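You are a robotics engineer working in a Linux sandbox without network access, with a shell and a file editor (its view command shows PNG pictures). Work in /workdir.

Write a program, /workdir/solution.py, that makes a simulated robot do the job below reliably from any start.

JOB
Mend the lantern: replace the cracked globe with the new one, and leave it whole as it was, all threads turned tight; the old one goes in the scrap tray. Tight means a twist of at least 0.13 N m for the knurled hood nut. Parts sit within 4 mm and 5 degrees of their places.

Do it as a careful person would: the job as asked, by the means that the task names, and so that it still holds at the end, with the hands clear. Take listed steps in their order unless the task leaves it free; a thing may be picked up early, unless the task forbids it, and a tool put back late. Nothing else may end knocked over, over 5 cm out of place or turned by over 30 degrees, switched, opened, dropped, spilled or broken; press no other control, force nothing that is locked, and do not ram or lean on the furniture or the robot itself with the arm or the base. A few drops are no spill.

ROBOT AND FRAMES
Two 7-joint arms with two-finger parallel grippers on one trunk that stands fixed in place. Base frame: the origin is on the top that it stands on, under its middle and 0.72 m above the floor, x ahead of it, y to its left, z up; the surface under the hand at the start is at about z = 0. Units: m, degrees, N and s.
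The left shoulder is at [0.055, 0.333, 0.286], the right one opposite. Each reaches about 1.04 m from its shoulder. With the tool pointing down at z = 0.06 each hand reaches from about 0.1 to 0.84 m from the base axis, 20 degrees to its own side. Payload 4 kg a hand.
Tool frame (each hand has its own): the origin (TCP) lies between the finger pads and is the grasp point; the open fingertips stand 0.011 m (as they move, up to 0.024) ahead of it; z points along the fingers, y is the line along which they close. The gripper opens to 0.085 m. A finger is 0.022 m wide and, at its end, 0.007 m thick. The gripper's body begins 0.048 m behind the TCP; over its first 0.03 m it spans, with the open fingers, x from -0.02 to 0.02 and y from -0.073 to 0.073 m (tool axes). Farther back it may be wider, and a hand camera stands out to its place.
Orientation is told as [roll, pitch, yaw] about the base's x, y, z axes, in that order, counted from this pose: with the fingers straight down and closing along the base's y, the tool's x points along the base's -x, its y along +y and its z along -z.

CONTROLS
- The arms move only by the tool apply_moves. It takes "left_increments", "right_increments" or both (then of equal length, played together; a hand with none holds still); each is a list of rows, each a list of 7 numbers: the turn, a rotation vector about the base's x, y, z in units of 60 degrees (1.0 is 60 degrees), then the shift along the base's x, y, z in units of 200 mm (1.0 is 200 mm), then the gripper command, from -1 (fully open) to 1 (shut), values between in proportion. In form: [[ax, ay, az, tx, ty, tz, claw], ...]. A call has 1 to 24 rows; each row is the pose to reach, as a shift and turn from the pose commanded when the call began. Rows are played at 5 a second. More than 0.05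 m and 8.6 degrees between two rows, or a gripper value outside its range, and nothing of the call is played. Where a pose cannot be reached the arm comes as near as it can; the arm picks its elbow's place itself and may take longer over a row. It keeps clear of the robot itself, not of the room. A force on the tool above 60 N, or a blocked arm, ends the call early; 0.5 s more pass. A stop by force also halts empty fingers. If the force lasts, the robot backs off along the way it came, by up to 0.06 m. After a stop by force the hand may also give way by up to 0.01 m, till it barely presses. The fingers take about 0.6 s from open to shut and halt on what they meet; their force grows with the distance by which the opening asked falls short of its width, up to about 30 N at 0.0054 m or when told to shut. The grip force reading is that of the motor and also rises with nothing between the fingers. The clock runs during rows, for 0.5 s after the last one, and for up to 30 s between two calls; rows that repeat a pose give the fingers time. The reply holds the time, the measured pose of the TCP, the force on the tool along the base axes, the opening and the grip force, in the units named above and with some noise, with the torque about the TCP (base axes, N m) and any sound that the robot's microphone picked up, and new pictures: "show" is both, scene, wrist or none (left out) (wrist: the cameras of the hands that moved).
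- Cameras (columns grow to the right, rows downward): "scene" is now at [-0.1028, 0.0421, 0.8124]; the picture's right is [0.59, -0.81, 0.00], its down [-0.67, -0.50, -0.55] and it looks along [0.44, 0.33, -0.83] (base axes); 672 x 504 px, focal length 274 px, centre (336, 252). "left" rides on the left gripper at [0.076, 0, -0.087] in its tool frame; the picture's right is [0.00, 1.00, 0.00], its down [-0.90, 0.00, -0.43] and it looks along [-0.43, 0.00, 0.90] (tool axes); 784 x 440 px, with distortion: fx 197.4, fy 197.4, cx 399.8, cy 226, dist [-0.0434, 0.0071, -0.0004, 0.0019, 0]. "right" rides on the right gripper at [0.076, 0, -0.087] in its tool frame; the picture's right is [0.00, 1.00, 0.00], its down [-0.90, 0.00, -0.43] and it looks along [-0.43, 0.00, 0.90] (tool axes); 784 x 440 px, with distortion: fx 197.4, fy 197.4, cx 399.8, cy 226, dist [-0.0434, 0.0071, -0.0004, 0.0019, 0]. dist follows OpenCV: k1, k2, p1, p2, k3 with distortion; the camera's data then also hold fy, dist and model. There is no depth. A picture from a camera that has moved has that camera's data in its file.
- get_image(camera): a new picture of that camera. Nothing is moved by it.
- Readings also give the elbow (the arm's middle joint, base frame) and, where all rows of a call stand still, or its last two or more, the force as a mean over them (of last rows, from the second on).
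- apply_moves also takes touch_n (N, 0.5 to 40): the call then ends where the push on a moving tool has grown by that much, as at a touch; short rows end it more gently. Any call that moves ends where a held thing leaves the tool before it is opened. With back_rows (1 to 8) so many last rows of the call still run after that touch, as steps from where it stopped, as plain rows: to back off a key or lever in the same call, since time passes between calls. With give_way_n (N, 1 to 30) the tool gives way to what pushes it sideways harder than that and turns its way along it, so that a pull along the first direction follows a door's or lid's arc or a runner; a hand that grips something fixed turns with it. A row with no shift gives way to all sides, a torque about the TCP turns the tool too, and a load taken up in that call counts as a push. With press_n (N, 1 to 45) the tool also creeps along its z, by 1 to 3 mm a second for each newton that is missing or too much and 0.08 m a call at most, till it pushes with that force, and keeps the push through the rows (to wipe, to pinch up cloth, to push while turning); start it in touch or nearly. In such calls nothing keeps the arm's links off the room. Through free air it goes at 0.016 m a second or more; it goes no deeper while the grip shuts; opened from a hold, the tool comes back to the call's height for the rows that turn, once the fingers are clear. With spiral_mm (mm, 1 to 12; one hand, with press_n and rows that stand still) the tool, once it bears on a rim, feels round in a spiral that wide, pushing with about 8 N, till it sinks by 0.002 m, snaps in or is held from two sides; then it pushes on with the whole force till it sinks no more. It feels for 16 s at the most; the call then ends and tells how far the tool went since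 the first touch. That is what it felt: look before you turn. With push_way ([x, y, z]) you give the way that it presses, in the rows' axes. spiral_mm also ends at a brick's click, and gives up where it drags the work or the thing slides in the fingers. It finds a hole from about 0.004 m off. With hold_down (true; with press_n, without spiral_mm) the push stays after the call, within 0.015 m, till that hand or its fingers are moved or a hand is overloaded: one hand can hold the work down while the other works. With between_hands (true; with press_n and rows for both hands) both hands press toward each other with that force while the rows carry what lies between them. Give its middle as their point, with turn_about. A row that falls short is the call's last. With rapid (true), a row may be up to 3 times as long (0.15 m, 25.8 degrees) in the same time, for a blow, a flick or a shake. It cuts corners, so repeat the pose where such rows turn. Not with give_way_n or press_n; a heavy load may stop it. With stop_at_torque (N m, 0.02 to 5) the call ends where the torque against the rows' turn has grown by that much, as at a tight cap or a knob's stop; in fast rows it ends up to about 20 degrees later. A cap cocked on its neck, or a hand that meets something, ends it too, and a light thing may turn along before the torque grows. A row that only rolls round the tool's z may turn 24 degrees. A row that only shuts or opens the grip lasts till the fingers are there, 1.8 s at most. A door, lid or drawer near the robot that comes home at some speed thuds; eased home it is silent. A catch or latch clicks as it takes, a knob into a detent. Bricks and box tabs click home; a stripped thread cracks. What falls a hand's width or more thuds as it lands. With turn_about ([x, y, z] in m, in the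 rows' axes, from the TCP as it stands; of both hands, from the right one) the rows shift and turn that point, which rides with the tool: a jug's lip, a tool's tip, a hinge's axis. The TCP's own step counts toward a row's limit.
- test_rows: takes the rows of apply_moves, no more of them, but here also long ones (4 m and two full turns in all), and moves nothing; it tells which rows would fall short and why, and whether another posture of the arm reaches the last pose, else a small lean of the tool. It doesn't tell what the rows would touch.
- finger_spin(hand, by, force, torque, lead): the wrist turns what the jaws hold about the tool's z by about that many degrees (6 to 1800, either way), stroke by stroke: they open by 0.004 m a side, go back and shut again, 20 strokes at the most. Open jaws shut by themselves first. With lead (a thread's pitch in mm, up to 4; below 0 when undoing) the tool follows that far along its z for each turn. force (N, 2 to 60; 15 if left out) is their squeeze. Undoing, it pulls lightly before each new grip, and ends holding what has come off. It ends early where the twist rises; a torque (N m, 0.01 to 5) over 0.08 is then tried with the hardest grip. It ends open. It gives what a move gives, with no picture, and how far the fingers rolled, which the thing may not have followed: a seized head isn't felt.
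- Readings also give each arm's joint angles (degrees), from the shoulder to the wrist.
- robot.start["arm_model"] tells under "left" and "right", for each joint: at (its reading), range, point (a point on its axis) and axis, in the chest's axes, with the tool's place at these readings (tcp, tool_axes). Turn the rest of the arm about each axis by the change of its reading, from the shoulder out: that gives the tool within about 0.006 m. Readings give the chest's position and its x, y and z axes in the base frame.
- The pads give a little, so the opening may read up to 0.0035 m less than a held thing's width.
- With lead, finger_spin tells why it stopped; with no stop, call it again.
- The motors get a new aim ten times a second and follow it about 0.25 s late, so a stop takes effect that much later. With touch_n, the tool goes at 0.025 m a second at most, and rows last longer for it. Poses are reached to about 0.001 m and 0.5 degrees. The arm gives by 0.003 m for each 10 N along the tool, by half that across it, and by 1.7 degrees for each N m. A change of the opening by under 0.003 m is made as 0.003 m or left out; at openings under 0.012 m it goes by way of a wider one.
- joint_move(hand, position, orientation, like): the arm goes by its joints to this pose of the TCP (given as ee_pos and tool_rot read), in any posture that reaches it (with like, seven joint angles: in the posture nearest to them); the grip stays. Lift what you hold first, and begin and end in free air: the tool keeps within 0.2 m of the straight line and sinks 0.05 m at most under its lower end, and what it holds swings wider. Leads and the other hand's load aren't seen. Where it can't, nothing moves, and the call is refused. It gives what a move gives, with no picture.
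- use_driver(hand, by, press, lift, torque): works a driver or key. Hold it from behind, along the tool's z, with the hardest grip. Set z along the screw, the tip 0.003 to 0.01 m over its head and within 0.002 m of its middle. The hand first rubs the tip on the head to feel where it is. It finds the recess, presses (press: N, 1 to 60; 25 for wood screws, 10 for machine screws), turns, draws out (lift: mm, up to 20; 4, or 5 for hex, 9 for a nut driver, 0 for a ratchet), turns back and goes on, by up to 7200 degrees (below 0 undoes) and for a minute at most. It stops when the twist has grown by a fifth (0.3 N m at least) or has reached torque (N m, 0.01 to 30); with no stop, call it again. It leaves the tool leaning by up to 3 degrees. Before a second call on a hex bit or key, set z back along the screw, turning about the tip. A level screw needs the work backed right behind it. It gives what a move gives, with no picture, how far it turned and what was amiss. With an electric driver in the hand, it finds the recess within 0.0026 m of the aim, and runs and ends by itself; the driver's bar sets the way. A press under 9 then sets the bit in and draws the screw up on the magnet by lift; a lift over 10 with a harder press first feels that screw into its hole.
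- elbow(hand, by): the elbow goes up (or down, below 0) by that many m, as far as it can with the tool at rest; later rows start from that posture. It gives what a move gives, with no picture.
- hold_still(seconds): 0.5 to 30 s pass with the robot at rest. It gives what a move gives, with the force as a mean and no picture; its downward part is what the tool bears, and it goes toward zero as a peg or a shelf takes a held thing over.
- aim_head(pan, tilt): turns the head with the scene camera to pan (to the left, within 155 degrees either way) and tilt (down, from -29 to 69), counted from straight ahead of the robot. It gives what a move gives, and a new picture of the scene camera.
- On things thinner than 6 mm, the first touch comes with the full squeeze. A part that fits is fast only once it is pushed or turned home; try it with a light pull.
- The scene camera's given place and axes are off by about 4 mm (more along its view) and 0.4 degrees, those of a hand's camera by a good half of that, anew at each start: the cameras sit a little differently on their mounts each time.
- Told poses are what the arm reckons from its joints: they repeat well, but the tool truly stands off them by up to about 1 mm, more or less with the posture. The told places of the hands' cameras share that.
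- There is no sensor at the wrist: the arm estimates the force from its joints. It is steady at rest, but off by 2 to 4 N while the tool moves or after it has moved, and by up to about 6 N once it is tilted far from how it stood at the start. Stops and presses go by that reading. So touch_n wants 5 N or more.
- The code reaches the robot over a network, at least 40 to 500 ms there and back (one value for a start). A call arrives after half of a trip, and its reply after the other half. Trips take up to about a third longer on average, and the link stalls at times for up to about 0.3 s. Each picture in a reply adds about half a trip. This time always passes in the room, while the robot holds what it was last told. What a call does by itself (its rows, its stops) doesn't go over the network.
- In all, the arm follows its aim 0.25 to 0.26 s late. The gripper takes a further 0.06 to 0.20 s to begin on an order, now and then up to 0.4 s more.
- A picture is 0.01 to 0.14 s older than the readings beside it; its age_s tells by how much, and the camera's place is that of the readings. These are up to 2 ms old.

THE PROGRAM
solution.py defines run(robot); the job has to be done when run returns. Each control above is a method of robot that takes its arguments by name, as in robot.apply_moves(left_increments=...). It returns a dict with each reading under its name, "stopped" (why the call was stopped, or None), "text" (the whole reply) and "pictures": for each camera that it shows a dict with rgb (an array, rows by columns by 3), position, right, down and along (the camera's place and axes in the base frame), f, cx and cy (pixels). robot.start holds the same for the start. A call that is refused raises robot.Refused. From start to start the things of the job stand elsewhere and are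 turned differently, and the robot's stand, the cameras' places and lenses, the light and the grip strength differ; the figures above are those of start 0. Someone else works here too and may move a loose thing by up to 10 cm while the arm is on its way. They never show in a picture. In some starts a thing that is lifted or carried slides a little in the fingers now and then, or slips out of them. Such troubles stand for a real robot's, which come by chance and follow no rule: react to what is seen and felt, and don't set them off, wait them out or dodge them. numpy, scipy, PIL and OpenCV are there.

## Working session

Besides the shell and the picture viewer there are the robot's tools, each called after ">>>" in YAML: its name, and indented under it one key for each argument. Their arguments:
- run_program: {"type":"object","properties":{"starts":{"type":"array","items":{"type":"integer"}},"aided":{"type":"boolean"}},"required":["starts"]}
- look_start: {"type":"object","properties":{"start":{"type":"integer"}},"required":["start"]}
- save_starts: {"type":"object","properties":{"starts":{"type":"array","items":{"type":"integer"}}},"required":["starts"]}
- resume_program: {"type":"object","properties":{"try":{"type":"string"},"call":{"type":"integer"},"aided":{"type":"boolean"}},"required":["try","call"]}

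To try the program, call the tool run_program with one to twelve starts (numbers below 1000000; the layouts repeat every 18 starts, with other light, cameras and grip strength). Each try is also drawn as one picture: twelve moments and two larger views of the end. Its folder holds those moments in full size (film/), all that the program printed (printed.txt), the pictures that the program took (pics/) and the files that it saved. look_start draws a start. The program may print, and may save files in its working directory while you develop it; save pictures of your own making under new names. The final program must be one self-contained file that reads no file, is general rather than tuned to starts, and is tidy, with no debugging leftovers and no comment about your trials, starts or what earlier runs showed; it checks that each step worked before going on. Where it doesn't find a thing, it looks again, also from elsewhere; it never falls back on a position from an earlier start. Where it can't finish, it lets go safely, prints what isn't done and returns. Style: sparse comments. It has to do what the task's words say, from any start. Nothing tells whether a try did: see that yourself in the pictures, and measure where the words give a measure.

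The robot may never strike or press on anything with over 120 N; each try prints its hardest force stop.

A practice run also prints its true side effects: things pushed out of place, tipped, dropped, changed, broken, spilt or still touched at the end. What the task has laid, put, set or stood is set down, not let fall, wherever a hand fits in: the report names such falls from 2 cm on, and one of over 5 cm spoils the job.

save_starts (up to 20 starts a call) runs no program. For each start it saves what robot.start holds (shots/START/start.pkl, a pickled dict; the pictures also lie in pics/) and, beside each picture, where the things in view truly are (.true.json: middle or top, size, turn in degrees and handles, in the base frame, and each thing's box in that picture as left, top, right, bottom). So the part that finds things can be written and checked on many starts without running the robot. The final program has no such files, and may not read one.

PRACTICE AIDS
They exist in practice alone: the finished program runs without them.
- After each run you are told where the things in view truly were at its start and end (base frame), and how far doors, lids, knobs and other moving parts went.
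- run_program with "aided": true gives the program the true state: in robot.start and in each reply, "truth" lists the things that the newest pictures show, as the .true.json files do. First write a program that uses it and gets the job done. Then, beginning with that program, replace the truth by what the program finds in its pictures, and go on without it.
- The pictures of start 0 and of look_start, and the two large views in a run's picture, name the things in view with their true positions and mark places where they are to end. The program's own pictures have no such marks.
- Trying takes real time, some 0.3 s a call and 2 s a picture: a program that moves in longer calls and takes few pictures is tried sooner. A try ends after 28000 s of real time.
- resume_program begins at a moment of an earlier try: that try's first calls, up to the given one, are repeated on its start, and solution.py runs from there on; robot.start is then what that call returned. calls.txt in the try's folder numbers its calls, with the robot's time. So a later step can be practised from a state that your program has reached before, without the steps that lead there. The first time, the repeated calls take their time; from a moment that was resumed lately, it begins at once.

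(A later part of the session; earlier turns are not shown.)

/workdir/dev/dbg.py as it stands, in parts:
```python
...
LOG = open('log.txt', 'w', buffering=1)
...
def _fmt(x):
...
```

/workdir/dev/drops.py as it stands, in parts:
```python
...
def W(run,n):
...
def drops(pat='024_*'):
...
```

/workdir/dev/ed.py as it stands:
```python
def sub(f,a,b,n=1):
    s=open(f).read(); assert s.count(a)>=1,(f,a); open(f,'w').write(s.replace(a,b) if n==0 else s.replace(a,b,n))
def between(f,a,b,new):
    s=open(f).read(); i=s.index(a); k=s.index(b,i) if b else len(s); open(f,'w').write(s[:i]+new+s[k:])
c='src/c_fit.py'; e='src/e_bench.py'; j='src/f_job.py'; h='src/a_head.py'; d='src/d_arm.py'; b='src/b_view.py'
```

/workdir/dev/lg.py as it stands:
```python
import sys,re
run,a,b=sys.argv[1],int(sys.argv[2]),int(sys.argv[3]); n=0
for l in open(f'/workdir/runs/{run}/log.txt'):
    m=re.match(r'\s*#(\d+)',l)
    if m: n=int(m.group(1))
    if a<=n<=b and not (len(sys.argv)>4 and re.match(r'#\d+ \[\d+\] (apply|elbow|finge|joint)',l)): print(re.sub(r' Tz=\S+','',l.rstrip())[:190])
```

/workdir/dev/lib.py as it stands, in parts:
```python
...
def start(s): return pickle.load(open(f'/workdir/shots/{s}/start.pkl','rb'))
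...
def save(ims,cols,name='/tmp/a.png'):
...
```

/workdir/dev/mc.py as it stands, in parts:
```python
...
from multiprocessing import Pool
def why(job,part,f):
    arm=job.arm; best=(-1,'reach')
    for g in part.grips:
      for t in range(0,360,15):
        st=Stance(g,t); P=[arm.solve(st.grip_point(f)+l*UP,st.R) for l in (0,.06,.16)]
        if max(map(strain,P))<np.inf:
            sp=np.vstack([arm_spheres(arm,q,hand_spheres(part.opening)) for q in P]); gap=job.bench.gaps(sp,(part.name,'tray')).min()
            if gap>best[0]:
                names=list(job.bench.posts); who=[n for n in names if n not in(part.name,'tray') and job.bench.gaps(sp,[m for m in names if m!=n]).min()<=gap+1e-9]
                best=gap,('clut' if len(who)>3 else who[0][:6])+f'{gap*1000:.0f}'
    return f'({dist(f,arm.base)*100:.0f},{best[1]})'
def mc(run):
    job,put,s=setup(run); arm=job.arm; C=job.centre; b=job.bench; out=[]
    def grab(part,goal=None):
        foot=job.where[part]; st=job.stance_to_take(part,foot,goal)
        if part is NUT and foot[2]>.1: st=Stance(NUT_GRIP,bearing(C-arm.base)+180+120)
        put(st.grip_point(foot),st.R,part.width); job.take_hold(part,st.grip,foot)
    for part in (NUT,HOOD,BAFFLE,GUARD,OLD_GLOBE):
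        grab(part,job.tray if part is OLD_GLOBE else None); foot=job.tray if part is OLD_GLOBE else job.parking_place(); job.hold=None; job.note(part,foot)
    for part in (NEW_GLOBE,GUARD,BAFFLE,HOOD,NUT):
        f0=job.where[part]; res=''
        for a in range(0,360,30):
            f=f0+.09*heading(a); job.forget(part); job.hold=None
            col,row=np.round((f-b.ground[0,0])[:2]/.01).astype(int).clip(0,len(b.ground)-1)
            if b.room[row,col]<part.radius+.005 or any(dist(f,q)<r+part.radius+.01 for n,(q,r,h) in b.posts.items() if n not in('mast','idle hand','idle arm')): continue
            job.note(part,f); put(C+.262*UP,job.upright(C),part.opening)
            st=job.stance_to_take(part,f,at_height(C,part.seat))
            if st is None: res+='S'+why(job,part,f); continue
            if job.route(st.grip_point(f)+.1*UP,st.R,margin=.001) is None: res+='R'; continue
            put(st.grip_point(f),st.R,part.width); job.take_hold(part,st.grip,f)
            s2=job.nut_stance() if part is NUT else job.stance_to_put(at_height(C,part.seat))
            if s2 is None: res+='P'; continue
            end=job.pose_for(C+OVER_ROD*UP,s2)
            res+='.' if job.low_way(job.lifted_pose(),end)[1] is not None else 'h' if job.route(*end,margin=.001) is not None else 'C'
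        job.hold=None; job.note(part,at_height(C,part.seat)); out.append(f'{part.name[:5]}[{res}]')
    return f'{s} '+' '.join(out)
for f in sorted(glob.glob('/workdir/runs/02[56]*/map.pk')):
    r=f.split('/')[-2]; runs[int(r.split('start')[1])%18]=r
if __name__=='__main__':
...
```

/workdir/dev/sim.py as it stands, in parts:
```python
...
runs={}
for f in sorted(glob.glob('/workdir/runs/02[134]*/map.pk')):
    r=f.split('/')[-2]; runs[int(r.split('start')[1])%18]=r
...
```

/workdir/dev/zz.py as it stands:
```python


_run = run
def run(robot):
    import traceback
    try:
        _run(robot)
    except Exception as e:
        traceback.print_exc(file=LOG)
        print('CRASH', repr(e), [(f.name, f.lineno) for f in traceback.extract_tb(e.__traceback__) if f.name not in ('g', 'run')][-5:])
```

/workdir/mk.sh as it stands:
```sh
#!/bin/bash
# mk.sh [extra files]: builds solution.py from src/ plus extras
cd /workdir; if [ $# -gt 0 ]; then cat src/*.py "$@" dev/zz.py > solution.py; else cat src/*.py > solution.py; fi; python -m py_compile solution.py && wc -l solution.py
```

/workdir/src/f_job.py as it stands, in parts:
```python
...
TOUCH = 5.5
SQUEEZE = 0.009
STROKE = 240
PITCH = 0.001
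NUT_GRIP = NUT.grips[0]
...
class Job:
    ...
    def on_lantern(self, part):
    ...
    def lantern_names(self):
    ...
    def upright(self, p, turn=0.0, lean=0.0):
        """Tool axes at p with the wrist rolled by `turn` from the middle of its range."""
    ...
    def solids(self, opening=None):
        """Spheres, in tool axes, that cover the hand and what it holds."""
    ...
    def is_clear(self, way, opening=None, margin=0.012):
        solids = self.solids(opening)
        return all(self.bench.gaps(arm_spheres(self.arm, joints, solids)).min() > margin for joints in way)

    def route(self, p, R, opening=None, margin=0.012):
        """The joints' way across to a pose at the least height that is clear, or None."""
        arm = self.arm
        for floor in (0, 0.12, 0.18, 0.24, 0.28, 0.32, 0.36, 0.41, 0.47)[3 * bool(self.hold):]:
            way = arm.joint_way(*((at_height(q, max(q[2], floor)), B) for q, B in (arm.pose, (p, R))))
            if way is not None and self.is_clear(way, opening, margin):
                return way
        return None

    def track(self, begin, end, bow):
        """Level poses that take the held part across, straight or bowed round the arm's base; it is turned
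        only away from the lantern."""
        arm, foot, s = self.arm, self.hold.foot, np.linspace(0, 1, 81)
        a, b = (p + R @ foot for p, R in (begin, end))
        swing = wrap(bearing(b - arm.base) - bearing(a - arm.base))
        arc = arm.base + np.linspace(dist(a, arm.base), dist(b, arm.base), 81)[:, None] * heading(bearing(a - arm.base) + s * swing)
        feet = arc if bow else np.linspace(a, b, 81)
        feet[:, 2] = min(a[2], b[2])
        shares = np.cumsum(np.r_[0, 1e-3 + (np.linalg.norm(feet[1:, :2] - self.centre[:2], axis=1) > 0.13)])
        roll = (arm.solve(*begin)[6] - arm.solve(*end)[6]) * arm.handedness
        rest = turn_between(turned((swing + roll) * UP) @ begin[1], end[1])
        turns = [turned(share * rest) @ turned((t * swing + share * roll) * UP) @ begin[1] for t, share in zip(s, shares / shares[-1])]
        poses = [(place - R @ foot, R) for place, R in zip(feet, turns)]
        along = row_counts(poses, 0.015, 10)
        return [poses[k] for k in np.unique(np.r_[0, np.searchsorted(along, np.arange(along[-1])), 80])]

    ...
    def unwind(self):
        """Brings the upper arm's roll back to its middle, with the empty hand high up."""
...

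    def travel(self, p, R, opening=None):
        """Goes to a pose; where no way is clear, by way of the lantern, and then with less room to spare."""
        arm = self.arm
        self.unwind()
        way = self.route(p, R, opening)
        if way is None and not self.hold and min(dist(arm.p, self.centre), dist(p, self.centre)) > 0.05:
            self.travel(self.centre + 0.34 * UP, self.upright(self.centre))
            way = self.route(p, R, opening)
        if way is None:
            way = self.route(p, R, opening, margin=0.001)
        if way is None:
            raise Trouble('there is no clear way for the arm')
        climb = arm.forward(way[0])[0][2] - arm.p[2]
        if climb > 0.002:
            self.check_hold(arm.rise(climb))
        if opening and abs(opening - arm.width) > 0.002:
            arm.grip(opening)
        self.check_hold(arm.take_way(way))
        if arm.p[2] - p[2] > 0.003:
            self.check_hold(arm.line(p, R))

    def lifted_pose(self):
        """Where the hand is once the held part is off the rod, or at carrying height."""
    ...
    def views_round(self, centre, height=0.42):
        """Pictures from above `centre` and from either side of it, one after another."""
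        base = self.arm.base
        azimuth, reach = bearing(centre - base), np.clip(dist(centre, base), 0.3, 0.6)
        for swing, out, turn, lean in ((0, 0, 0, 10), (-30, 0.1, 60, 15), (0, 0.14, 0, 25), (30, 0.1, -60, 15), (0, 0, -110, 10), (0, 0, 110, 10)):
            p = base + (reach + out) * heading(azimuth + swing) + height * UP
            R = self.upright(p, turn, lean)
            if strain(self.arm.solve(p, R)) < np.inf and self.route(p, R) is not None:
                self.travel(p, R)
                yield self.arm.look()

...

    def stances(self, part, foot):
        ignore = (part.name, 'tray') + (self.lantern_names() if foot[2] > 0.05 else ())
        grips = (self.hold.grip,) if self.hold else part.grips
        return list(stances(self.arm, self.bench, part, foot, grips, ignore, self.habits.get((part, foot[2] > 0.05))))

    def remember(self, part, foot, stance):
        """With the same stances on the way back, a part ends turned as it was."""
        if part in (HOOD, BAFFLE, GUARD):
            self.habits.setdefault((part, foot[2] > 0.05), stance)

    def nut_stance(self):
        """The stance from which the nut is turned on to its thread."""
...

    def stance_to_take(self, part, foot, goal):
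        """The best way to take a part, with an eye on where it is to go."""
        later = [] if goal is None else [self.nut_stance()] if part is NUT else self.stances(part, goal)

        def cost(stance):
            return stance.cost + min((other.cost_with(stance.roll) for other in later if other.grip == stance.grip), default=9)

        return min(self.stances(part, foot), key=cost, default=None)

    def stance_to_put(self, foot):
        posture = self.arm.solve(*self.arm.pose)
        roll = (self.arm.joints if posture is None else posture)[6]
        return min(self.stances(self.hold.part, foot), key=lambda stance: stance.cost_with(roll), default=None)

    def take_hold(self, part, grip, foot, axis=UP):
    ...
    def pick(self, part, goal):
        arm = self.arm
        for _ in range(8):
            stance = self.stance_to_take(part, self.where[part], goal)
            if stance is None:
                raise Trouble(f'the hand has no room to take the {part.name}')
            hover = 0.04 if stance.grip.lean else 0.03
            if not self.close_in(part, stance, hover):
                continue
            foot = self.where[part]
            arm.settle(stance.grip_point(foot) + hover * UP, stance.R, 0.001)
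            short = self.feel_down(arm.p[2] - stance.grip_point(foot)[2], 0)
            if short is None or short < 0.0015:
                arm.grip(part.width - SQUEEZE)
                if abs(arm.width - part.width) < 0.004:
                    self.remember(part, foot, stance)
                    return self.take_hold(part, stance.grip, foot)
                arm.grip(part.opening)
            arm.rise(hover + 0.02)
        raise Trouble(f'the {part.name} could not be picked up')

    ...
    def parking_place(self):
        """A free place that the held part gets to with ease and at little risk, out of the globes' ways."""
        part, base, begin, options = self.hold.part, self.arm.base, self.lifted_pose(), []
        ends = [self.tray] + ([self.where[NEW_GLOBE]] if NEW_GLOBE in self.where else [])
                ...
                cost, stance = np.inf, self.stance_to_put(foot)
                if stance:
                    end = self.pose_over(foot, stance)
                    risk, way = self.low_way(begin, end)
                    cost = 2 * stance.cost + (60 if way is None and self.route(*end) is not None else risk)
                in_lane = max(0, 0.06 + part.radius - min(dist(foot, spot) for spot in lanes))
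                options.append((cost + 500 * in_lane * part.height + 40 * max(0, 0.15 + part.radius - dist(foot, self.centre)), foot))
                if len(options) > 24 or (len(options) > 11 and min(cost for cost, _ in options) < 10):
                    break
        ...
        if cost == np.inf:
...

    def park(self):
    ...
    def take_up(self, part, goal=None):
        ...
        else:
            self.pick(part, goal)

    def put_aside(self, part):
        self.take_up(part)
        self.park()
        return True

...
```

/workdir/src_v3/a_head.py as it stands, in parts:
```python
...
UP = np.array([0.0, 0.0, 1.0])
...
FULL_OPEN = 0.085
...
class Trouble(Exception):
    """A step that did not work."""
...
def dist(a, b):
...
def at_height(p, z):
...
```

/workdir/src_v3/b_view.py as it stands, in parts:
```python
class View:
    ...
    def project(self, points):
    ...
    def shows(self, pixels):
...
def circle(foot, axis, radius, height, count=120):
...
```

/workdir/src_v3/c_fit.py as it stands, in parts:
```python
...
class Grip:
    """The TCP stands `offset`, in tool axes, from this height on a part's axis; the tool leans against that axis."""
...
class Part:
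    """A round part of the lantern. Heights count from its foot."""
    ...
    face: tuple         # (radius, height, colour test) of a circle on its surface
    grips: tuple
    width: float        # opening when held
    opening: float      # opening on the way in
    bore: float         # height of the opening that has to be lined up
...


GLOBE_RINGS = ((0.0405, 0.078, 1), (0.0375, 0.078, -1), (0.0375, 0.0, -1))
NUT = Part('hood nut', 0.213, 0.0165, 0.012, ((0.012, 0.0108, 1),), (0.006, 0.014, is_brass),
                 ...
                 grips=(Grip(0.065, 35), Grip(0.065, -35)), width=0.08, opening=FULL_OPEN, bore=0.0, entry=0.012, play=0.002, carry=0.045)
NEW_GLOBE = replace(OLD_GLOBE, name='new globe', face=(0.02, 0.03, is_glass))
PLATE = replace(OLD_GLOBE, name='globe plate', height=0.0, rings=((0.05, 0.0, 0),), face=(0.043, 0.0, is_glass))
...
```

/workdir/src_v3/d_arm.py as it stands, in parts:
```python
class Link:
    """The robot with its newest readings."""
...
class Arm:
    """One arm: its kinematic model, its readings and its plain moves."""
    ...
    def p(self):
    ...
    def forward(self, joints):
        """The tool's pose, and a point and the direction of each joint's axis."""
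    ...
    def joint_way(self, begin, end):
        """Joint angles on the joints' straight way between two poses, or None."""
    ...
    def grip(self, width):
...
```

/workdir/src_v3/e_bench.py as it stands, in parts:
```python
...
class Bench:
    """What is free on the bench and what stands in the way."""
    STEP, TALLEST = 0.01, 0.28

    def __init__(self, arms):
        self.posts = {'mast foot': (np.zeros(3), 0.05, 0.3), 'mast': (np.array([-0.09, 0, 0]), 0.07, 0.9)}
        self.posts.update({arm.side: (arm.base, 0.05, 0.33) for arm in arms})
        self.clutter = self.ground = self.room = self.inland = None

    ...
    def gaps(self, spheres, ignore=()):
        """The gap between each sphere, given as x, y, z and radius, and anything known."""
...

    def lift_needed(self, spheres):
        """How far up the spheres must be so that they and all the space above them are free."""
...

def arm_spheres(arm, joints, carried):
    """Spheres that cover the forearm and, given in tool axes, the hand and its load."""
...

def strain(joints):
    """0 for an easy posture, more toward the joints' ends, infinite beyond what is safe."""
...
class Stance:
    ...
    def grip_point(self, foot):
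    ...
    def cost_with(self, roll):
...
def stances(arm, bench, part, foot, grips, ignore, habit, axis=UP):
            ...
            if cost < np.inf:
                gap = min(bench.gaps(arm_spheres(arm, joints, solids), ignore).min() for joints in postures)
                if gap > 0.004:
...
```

```bash
cd /workdir && python - <<'E'
exec(open('/workdir/dev/ed.py').read())
between(c,"GLOBE_RINGS = ","NEW_GLOBE = replace",'''def either_way(height, lean, offset=(0.0, 0.0, 0.0)):
    return Grip(height, lean, offset), Grip(height, -lean, offset)


RING_PINCHES = ((0, 0.0383, -0.0145), (0, -0.0383, -0.0145))
NUT = Part('hood nut', seat=0.213, height=0.0165, radius=0.012, rings=((0.012, 0.0108, 1),), face=(0.006, 0.014, is_brass),
           grips=(Grip(0.026),), spare_grips=either_way(0.0065, 25, (0, 0, -0.0243)),
           width=0.023, opening=0.045, bore=0.0, entry=0.008, play=0.001)
HOOD = Part('hood', seat=0.177, height=0.036, radius=0.064, rings=((0.064, 0.001, 0), (0.0037, 0.036, -1)), face=(0.05, 0.008, is_brass),
            grips=(Grip(0.0445),), spare_grips=either_way(0.025, 28, (0, 0, -0.021)),
            width=0.0517, opening=0.072, bore=0.035, entry=0.01, play=0.001)
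BAFFLE = Part('heat baffle', seat=0.173, height=0.036, radius=0.045,
              rings=((0.045, 0.003, 1), (0.0125, 0.036, 1), (0.0057, 0.036, -1)), face=(0.037, 0.004, is_steel),
              grips=(Grip(0.0415),), spare_grips=either_way(0.019, 28, (0, 0, -0.0243)),
              width=0.0239, opening=0.048, bore=0.003, entry=0.047, play=0.001, telltale=1)
GUARD = Part('globe guard', seat=0.09, height=0.083, radius=0.047,
             rings=((0.0467, 0.0825, 1), (0.0335, 0.083, -1), (0.0436, 0.0, -1)), face=(0.04, 0.083, is_steel),
             grips=tuple(Grip(0.081, 35, pinch) for pinch in RING_PINCHES),
             spare_grips=tuple(Grip(0.081, lean, pinch) for pinch in RING_PINCHES for lean in (0, -30)),
             width=0.0157, opening=0.025, bore=0.0, entry=0.082, play=0.002, window=0.031)
OLD_GLOBE = Part('cracked globe', seat=0.09, height=0.078, radius=0.0405,
                 rings=((0.0405, 0.078, 1), (0.0375, 0.078, -1), (0.0375, 0.0, -1)), face=(0.039, 0.078, is_glass),
                 grips=either_way(0.065, 35), spare_grips=(Grip(0.065), Grip(0.065, 55)),
                 width=0.08, opening=FULL_OPEN, bore=0.0, entry=0.012, play=0.002, carry=0.045)
''')
sub(c,"    grips: tuple\n","    grips: tuple\n    spare_grips: tuple  # for cramped or far places on the bench\n")
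between(j,"    def route(self, p, R, opening=None, margin=0.012):","    def track(",'''    def route(self, begin, end, opening=None, margin=0.012):
        """The joints' way across between two poses at the least height that is clear, or None."""
        for floor in (0, 0.12, 0.18, 0.24, 0.28, 0.32, 0.36, 0.41, 0.47)[3 * bool(self.hold):]:
            way = self.arm.joint_way(*((at_height(p, max(p[2], floor)), R) for p, R in (begin, end)))
            if way is not None and self.is_clear(way, opening, margin):
                return way
        return None

''')
between(j,"    def travel(self, p, R, opening=None):","        climb = arm.forward",'''    def hub(self):
        return self.centre + 0.34 * UP, self.upright(self.centre)

    def travel(self, p, R, opening=None):
        """Goes to a pose; where no way is clear, by way of the lantern, and then with less room to spare."""
        arm = self.arm
        self.unwind()
        way = self.route(arm.pose, (p, R), opening)
        if way is None and not self.hold and min(dist(arm.p, self.centre), dist(p, self.centre)) > 0.05:
            self.travel(*self.hub())
            way = self.route(arm.pose, (p, R), opening)
        if way is None:
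            way = self.route(arm.pose, (p, R), opening, TIGHT)
        if way is None:
            raise Trouble('there is no clear way for the arm')
''')
sub(j,"SQUEEZE = 0.009\n","SQUEEZE = 0.009\nTIGHT = 0.002\n")
sub(j,"self.route(p, R) is not None:","self.route(self.arm.pose, (p, R)) is not None:")
sub(j,"self.route(*end) is not None else risk)","self.route(begin, end) is not None else risk)")
between(j,"    def stances(self, part, foot):","    def remember(",'''    def stances(self, part, foot, grips):
        ignore = (part.name, 'tray') + (self.lantern_names() if foot[2] > 0.05 else ())
        return list(stances(self.arm, self.bench, part, foot, grips, ignore, self.habits.get((part, foot[2] > 0.05))))

''')
between(j,"    def stance_to_take(","    def stance_to_put(",'''    def stance_to_take(self, part, foot, goal):
        """The best way to take a part, with an eye on where it is to go."""
        later = [] if goal is None else [self.nut_stance()] if part is NUT else self.stances(part, goal, part.grips)

        def cost(stance):
            return stance.cost + min((other.cost_with(stance.roll) for other in later if other.grip == stance.grip), default=9)

        for grips in (part.grips,) if self.on_lantern(part) else (part.grips, part.spare_grips):
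            for stance in sorted(self.stances(part, foot, grips), key=cost):
                if self.route(self.hub(), (stance.grip_point(foot) + 0.1 * UP, stance.R), part.opening, TIGHT) is not None:
                    return stance
        raise Trouble(f'the hand has no room to take the {part.name}')

''')
sub(j,"min(self.stances(self.hold.part, foot), key=","min(self.stances(self.hold.part, foot, [self.hold.grip]), key=")
sub(j,"""            if stance is None:
                raise Trouble(f'the hand has no room to take the {part.name}')
            hover =""","            hover =")
sub(j,"        if part in (HOOD, BAFFLE, GUARD):\n            self.habits","        if part in (HOOD, BAFFLE, GUARD) and stance.grip in part.grips:\n            self.habits")
sub(j,"""                if stance:
                    end =""","""                if stance and (stance.grip in part.grips or self.stances(part, foot, part.grips)):
                    end =""")
sub(j,"""        else:
            self.pick(part, goal)
""","""        else:
            self.pick(part, goal)
        if goal is not None and self.hold.grip not in part.grips:
            self.park()
            self.pick(part, goal)
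""")
s=open('dev/mc.py').read()
s=s.replace("st=job.stance_to_take(part,f,at_height(C,part.seat))\n","try: st=job.stance_to_take(part,f,at_height(C,part.seat))\n            except Trouble: st=None\n")
s=s.replace("            if job.route(st.grip_point(f)+.1*UP,st.R,margin=.001) is None: res+='R'; continue\n","")
s=s.replace("            s2=job.nut","            if st.grip not in part.grips:\n                try: job.parking_place(); res+='s'\n                except Trouble: res+='X'\n                continue\n            s2=job.nut")
s=s.replace("job.route(*end,margin=.001)","job.route(job.lifted_pose(),end,margin=.002)")
open('dev/mc.py','w').write(s)
E
OMP_NUM_THREADS=1 OPENBLAS_NUM_THREADS=1 timeout 575 python dev/mc.py 0 1 3 4 5 6 7 8 9 12 17 | sed 's/\.//g'
```

```text
0 new g[] globe[] heat [sss] hood[] hood [s]
1 new g[] globe[] heat [] hood[] hood [ss]
3 new g[] globe[] heat [ss] hood[] hood [sS(37,clut-8)s]
4 new g[] globe[] heat [] hood[ss] hood [ss]
5 new g[] globe[] heat [] hood[sssss] hood []
6 new g[] globe[] heat [ssXX] hood[ssssss] hood []
7 new g[sC] globe[] heat [] hood[ssss] hood []
8 new g[] globe[] heat [hss] hood[] hood [sss]
9 new g[] globe[S(63,idle a4)S(61,mast-4)S(58,mast8)S(53,mast5)S(49,mast-1)S(46,mast7)C] heat [Xss] hood[] hood [sss]
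12 new g[] globe[] heat [] hood[] hood [sssss]
17 new g[hS(13,mast43)S(17,mast55)S(22,mast32)S(25,mast-12)] globe[] heat [sss] hood[] hood [hs]
```

```bash
cd /workdir && python - <<'E'
exec(open('/workdir/dev/drops.py').read())
ims=[]
for run,n in (('026_start77',None),('025_start62',None)):
    fs=sorted(glob.glob(f'/workdir/runs/{run}/[0-9][0-9][0-9].pkl'))[5:11]
    best=[]
    for f in fs:
        v=W(run,int(f[-7:-4])); u=v.project(np.array([-.03,0,.15]))
        if v.shows(u[None])[0]: best.append((np.linalg.norm(u-[400,200]),v))
    for _,v in sorted(best,key=lambda x:x[0])[:1]:
        im=v.picture['rgb'].copy()
        for z in np.arange(0,.5,.1):
            for p in v.project(circle(np.array([-.206*z,0,z]),UP,.03,0,24)): cv2.circle(im,tuple(p.round().astype(int)),1,(255,0,0),-1)
        ims.append(im)
save(ims,2)
E
```

```text
(no output)
```

View /tmp/a.png

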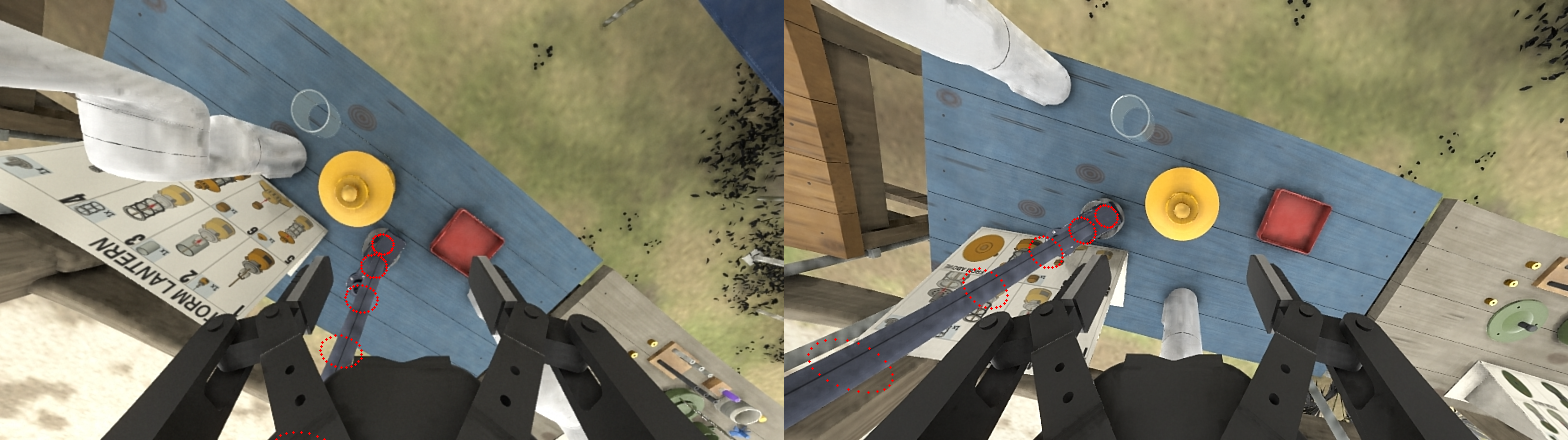

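```bash
cd /workdir && python - <<'E'
exec(open('/workdir/dev/ed.py').read())
sub(e,"""        self.posts = {'mast foot': (np.zeros(3), 0.05, 0.3), 'mast': (np.array([-0.09, 0, 0]), 0.07, 0.9)}
""","""        self.posts = {f'mast {k}': (np.array([x, 0, 0.2 * k]), radius, 0.2) for k, (x, radius) in enumerate(self.MAST)}
""")
sub(e,"    STEP, TALLEST = 0.01, 0.28\n","    STEP, TALLEST = 0.01, 0.28\n    MAST = ((-0.005, 0.055), (-0.06, 0.045), (-0.1, 0.045), (-0.14, 0.05), (-0.13, 0.08))\n")
sub(j,"""                options.append((cost + 500 * in_lane * part.height + 40 * max(0, 0.15 + part.radius - dist(foot, self.centre)), foot))
""","""                by_lantern = max(0, 0.15 + part.radius - dist(foot, self.centre))
                by_mast = max(0, 0.2 - np.linalg.norm(np.linspace(base, foot, 12), axis=1).min())
                options.append((cost + 500 * in_lane * part.height + 40 * by_lantern + 50 * by_mast, foot))
""")
s=open('dev/mc.py').read()
s=s.replace("if n not in('mast','idle hand','idle arm')","if n not in('idle hand','idle arm') and q[2]<.19")
open('dev/mc.py','w').write(s)
E
OMP_NUM_THREADS=1 OPENBLAS_NUM_THREADS=1 timeout 575 python dev/mc.py 3 4 5 6 7 8 9 17 | sed 's/\.//g'
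```

```text
3 new g[] globe[] heat [ss] hood[] hood [sS(37,clut-8)s]
4 new g[] globe[] heat [] hood[] hood [ss]
5 new g[] globe[] heat [] hood[] hood []
6 new g[] globe[] heat [] hood[ssssss] hood []
7 new g[sCh] globe[] heat [] hood[ssss] hood []
8 new g[] globe[] heat [sss] hood[] hood [sss]
9 new g[] globe[] heat [sss] hood[] hood [sss]
17 new g[hCCCC] globe[] heat [sss] hood[] hood [hs]
```

```bash
cd /workdir && python - <<'E'
s=open('dev/mc.py').read()
s=s.replace("is not None else 'C'\n","is not None else 'C'\n            if res[-1]=='C':\n                try: res+=f'{(f*100).round()[:2]}L{st.grip.lean} y{st.yaw:.0f} j{st.roll:.0f}->j{s2.roll:.0f} park{(job.parking_place()*100).round()[:2]}'\n                except Trouble: res+='X'\n")
open('dev/mc.py','w').write(s)
E
OMP_NUM_THREADS=1 OPENBLAS_NUM_THREADS=1 timeout 575 python dev/mc.py 7 17 | sed 's/\.//g'
```

```text
7 new g[sC[ 3 17]L-35 y9 j6->j7 park[-13  17]h] globe[] heat [] hood[ssss] hood []
17 new g[hC[-2 23]L-35 y23 j3->j0 park[20 12]C[-5 19]L-35 y-9 j8->j0 park[20 12]C[-6 15]L-35 y-34 j9->j0 park[-28  -4]C[-5 10]L-35 y-46 j4->j0 park[20 12]] globe[] heat [sss] hood[] hood [hs]
```

```bash
cd /workdir && cat > dev/e11.py <<'E'

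_stt = Job.stance_to_take
FORCED = set()
RNG = np.random.default_rng()
CHOICE = {}
def _forced(self, part, foot, goal):
    if goal is not None and foot[2] < 0.05 and part not in FORCED:
        g = CHOICE.setdefault(part, part.spare_grips[RNG.integers(len(part.spare_grips))])
        c = sorted(self.stances(part, foot, [g]) or self.stances(part, foot, part.spare_grips), key=lambda s: s.cost)
        if c:
            print(f'#{self.link.n} FORCE', part.name, _fmt(c[0]), file=LOG)
            return c[0]
    return _stt(self, part, foot, goal)
Job.stance_to_take = _forced
_th = Job.take_hold
def _take(self, part, grip, *a):
    if grip not in part.grips: FORCED.add(part); print('spare', part.name, grip.lean, f'w={self.arm.width:.4f}')
    return _th(self, part, grip, *a)
Job.take_hold = _take
E
./mk.sh dev/dbg.py dev/e11.py
```

```text
1586 solution.py
```

>>> run_program:
  starts: [78,79,80,89,95]
  aided: true

```text
start 78: the program ran to its end; ended at 1162 s after 522 calls; force stops 0; side effects: none; picture: runs/027_start78/film.png
truly, at the start (base frame, m): globe middle [0.482, 0.319, 0.039], turned -43.0 degrees; globe guard middle [0.382, 0.212, 0.132], turned 45.0 degrees; lantern hood middle [0.382, 0.212, 0.195], turned 45.0 degrees; knurled hood nut middle [0.382, 0.212, 0.221], turned 45.0 degrees; cracked globe middle [0.382, 0.212, 0.129], turned 45.0 degrees; scrap top [0.184, -0.014, 0.004], turned 45.0 degrees; lantern leaflet middle [0.295, 0.517, 0.133], turned 27.0 degrees; storm lantern middle [0.38, 0.21, 0.11], turned 45.0 degrees
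truly, at the end (base frame, m): globe middle [0.382, 0.211, 0.129], turned -62.0 degrees; globe guard middle [0.383, 0.211, 0.132], turned 45.0 degrees; lantern hood middle [0.381, 0.212, 0.195], turned 44.0 degrees; knurled hood nut middle [0.381, 0.212, 0.221], turned 28.0 degrees; cracked globe middle [0.185, -0.015, 0.043], turned -35.0 degrees; scrap top [0.184, -0.014, 0.004], turned 45.0 degrees; storm lantern middle [0.38, 0.211, 0.11], turned 44.0 degrees; lantern leaflet middle [0.295, 0.517, 0.133], turned 27.0 degrees
#127 [305] stopped in row 4 (left hand): the held thing left the tool
TROUBLE the heat baffle slipped out of the hand
#144 [333] hunt(heat baffle,[381.9,212.1,193.5]) -> None at [382.0,211.9,173.0]
spare new globe 55 w=0.0808
#267 [596] close_in(globe guard,St(430,-30,1),0.0400) -> False
#269 [598] close_in(globe guard,St(430,-30,1),0.0400) -> False
spare globe guard -30 w=0.0152
spare heat baffle 28 w=0.0256
spare hood 28 w=0.0516
#385 [802] stopped in row 4 (left hand): the held thing left the tool
TROUBLE the hood slipped out of the hand
#403 [834] hunt(hood,[602.6,494.0,29.9]) -> None at [665.2,561.0,0.0]
spare hood nut -25 w=0.0240
#521 [1159] tighten() -> True
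The lantern is mended.

start 79: the program ran to its end; ended at 971 s after 446 calls; force stops 0; side effects: none; picture: runs/027_start79/film.png
truly, at the start (base frame, m): globe middle [0.105, 0.122, 0.039], turned 74.0 degrees; globe guard middle [0.255, 0.354, 0.132], turned -135.0 degrees; lantern hood middle [0.255, 0.354, 0.195], turned -135.0 degrees; knurled hood nut middle [0.255, 0.354, 0.221], turned -135.0 degrees; cracked globe middle [0.255, 0.354, 0.129], turned -135.0 degrees; scrap top [0.453, 0.58, 0.004], turned -135.0 degrees; lantern leaflet middle [0.407, 0.115, 0.133], turned -138.0 degrees; storm lantern middle [0.256, 0.355, 0.11], turned -135.0 degrees
truly, at the end (base frame, m): globe middle [0.254, 0.352, 0.129], turned 98.0 degrees; globe guard middle [0.254, 0.353, 0.132], turned -135.0 degrees; lantern hood middle [0.254, 0.352, 0.195], turned -135.0 degrees; knurled hood nut middle [0.254, 0.353, 0.221], turned 89.0 degrees; cracked globe middle [0.452, 0.579, 0.043], turned -133.0 degrees; scrap top [0.453, 0.58, 0.004], turned -135.0 degrees; storm lantern middle [0.256, 0.355, 0.11], turned -135.0 degrees; lantern leaflet middle [0.407, 0.115, 0.133], turned -138.0 degrees
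spare globe guard 0 w=0.0152
spare heat baffle 28 w=0.0256
spare hood 28 w=0.0520
spare hood nut -25 w=0.0240
#445 [969] tighten() -> True
The lantern is mended.

start 80: the program ran to its end; ended at 949 s after 472 calls; force stops 0; side effects: none; picture: runs/027_start80/film.png
truly, at the start (base frame, m): globe middle [0.194, 0.154, 0.039], turned 111.0 degrees; globe guard middle [0.212, -0.042, 0.132], turned 135.0 degrees; lantern hood middle [0.212, -0.042, 0.195], turned 135.0 degrees; knurled hood nut middle [0.212, -0.042, 0.221], turned 135.0 degrees; cracked globe middle [0.212, -0.042, 0.129], turned 135.0 degrees; scrap top [0.438, -0.241, 0.004], turned 135.0 degrees; storm lantern middle [0.214, -0.044, 0.11], turned 135.0 degrees; scrap tray middle [0.438, -0.241, 0.015], turned 135.0 degrees
truly, at the end (base frame, m): globe middle [0.212, -0.043, 0.129], turned 108.0 degrees; globe guard middle [0.213, -0.043, 0.132], turned 136.0 degrees; lantern hood middle [0.212, -0.043, 0.195], turned 156.0 degrees; knurled hood nut middle [0.212, -0.043, 0.221], turned -3.0 degrees; cracked globe middle [0.438, -0.241, 0.043], turned 117.0 degrees; scrap top [0.438, -0.241, 0.004], turned 135.0 degrees; storm lantern middle [0.214, -0.044, 0.11], turned 135.0 degrees
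spare new globe 55 w=0.0803
spare globe guard 0 w=0.0144
spare heat baffle -28 w=0.0242
spare hood 28 w=0.0519
spare hood nut -25 w=0.0242
#471 [947] tighten() -> True
The lantern is mended.

start 89: the program ran to its end; ended at 860 s after 440 calls; force stops 0; side effects: none; picture: runs/027_start89/film.png
truly, at the start (base frame, m): globe middle [0.028, 0.15, 0.039], turned -144.0 degrees; globe guard middle [0.255, 0.283, 0.132], turned -135.0 degrees; lantern hood middle [0.255, 0.283, 0.195], turned -135.0 degrees; knurled hood nut middle [0.255, 0.283, 0.221], turned -135.0 degrees; cracked globe middle [0.255, 0.283, 0.129], turned -135.0 degrees; scrap top [0.453, 0.509, 0.004], turned -135.0 degrees; lantern leaflet middle [0.3, 0.005, 0.133], turned -122.0 degrees; storm lantern middle [0.256, 0.285, 0.11], turned -135.0 degrees
truly, at the end (base frame, m): globe middle [0.256, 0.282, 0.129], turned -118.0 degrees; globe guard middle [0.256, 0.282, 0.132], turned -136.0 degrees; lantern hood middle [0.254, 0.282, 0.195], turned -136.0 degrees; knurled hood nut middle [0.255, 0.282, 0.221], turned 81.0 degrees; cracked globe middle [0.453, 0.509, 0.043], turned -107.0 degrees; scrap top [0.453, 0.509, 0.004], turned -135.0 degrees; storm lantern middle [0.257, 0.284, 0.11], turned -136.0 degrees; lantern leaflet middle [0.3, 0.005, 0.133], turned -122.0 degrees
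spare globe guard 0 w=0.0137
spare heat baffle 28 w=0.0251
spare hood -28 w=0.0521
spare hood nut 25 w=0.0239
#439 [858] tighten() -> True
The lantern is mended.

start 95: the program ran to its end; ended at 624 s after 237 calls; force stops 0; side effects: sl hood on the floor; picture: runs/027_start95/film.png
truly, at the start (base frame, m): globe middle [0.181, 0.296, 0.039], turned -3.0 degrees; globe guard middle [0.12, 0.12, 0.132], turned 90.0 degrees; lantern hood middle [0.12, 0.12, 0.195], turned 90.0 degrees; knurled hood nut middle [0.12, 0.12, 0.221], turned 90.0 degrees; cracked globe middle [0.12, 0.12, 0.129], turned 90.0 degrees; scrap top [0.14, -0.18, 0.004], turned 90.0 degrees
truly, at the end (base frame, m): globe middle [0.18, 0.296, 0.039], turned -3.0 degrees; globe guard middle [0.12, 0.119, 0.132], turned 89.0 degrees; heat baffle middle [0.12, 0.119, 0.191], turned 89.0 degrees; knurled hood nut middle [0.239, -0.061, 0.008], turned -44.0 degrees; cracked globe middle [0.119, 0.119, 0.129], turned 89.0 degrees; scrap top [0.14, -0.18, 0.004], turned 90.0 degrees; storm lantern middle [0.12, 0.117, 0.11], turned 89.0 degrees
#111 [248] the left upper arm leant on something, up to 34 N heard: thud, thud stopped in row 13 (left hand): the held thing left the tool
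TROUBLE the hood slipped out of the hand
#112 [249] heard: thud, thud
TROUBLE the hood was not found
TROUBLE the hood was not found
TROUBLE the hood was not found
TROUBLE the hood was not found
Stopped, because the hood was not found. Not done: take off the hood, take off the heat baffle, take off the globe guard, put the cracked globe in the scrap tray, put on the new globe, put on the globe guard, put on the heat baffle, put on the hood, screw the hood nut tight.
```

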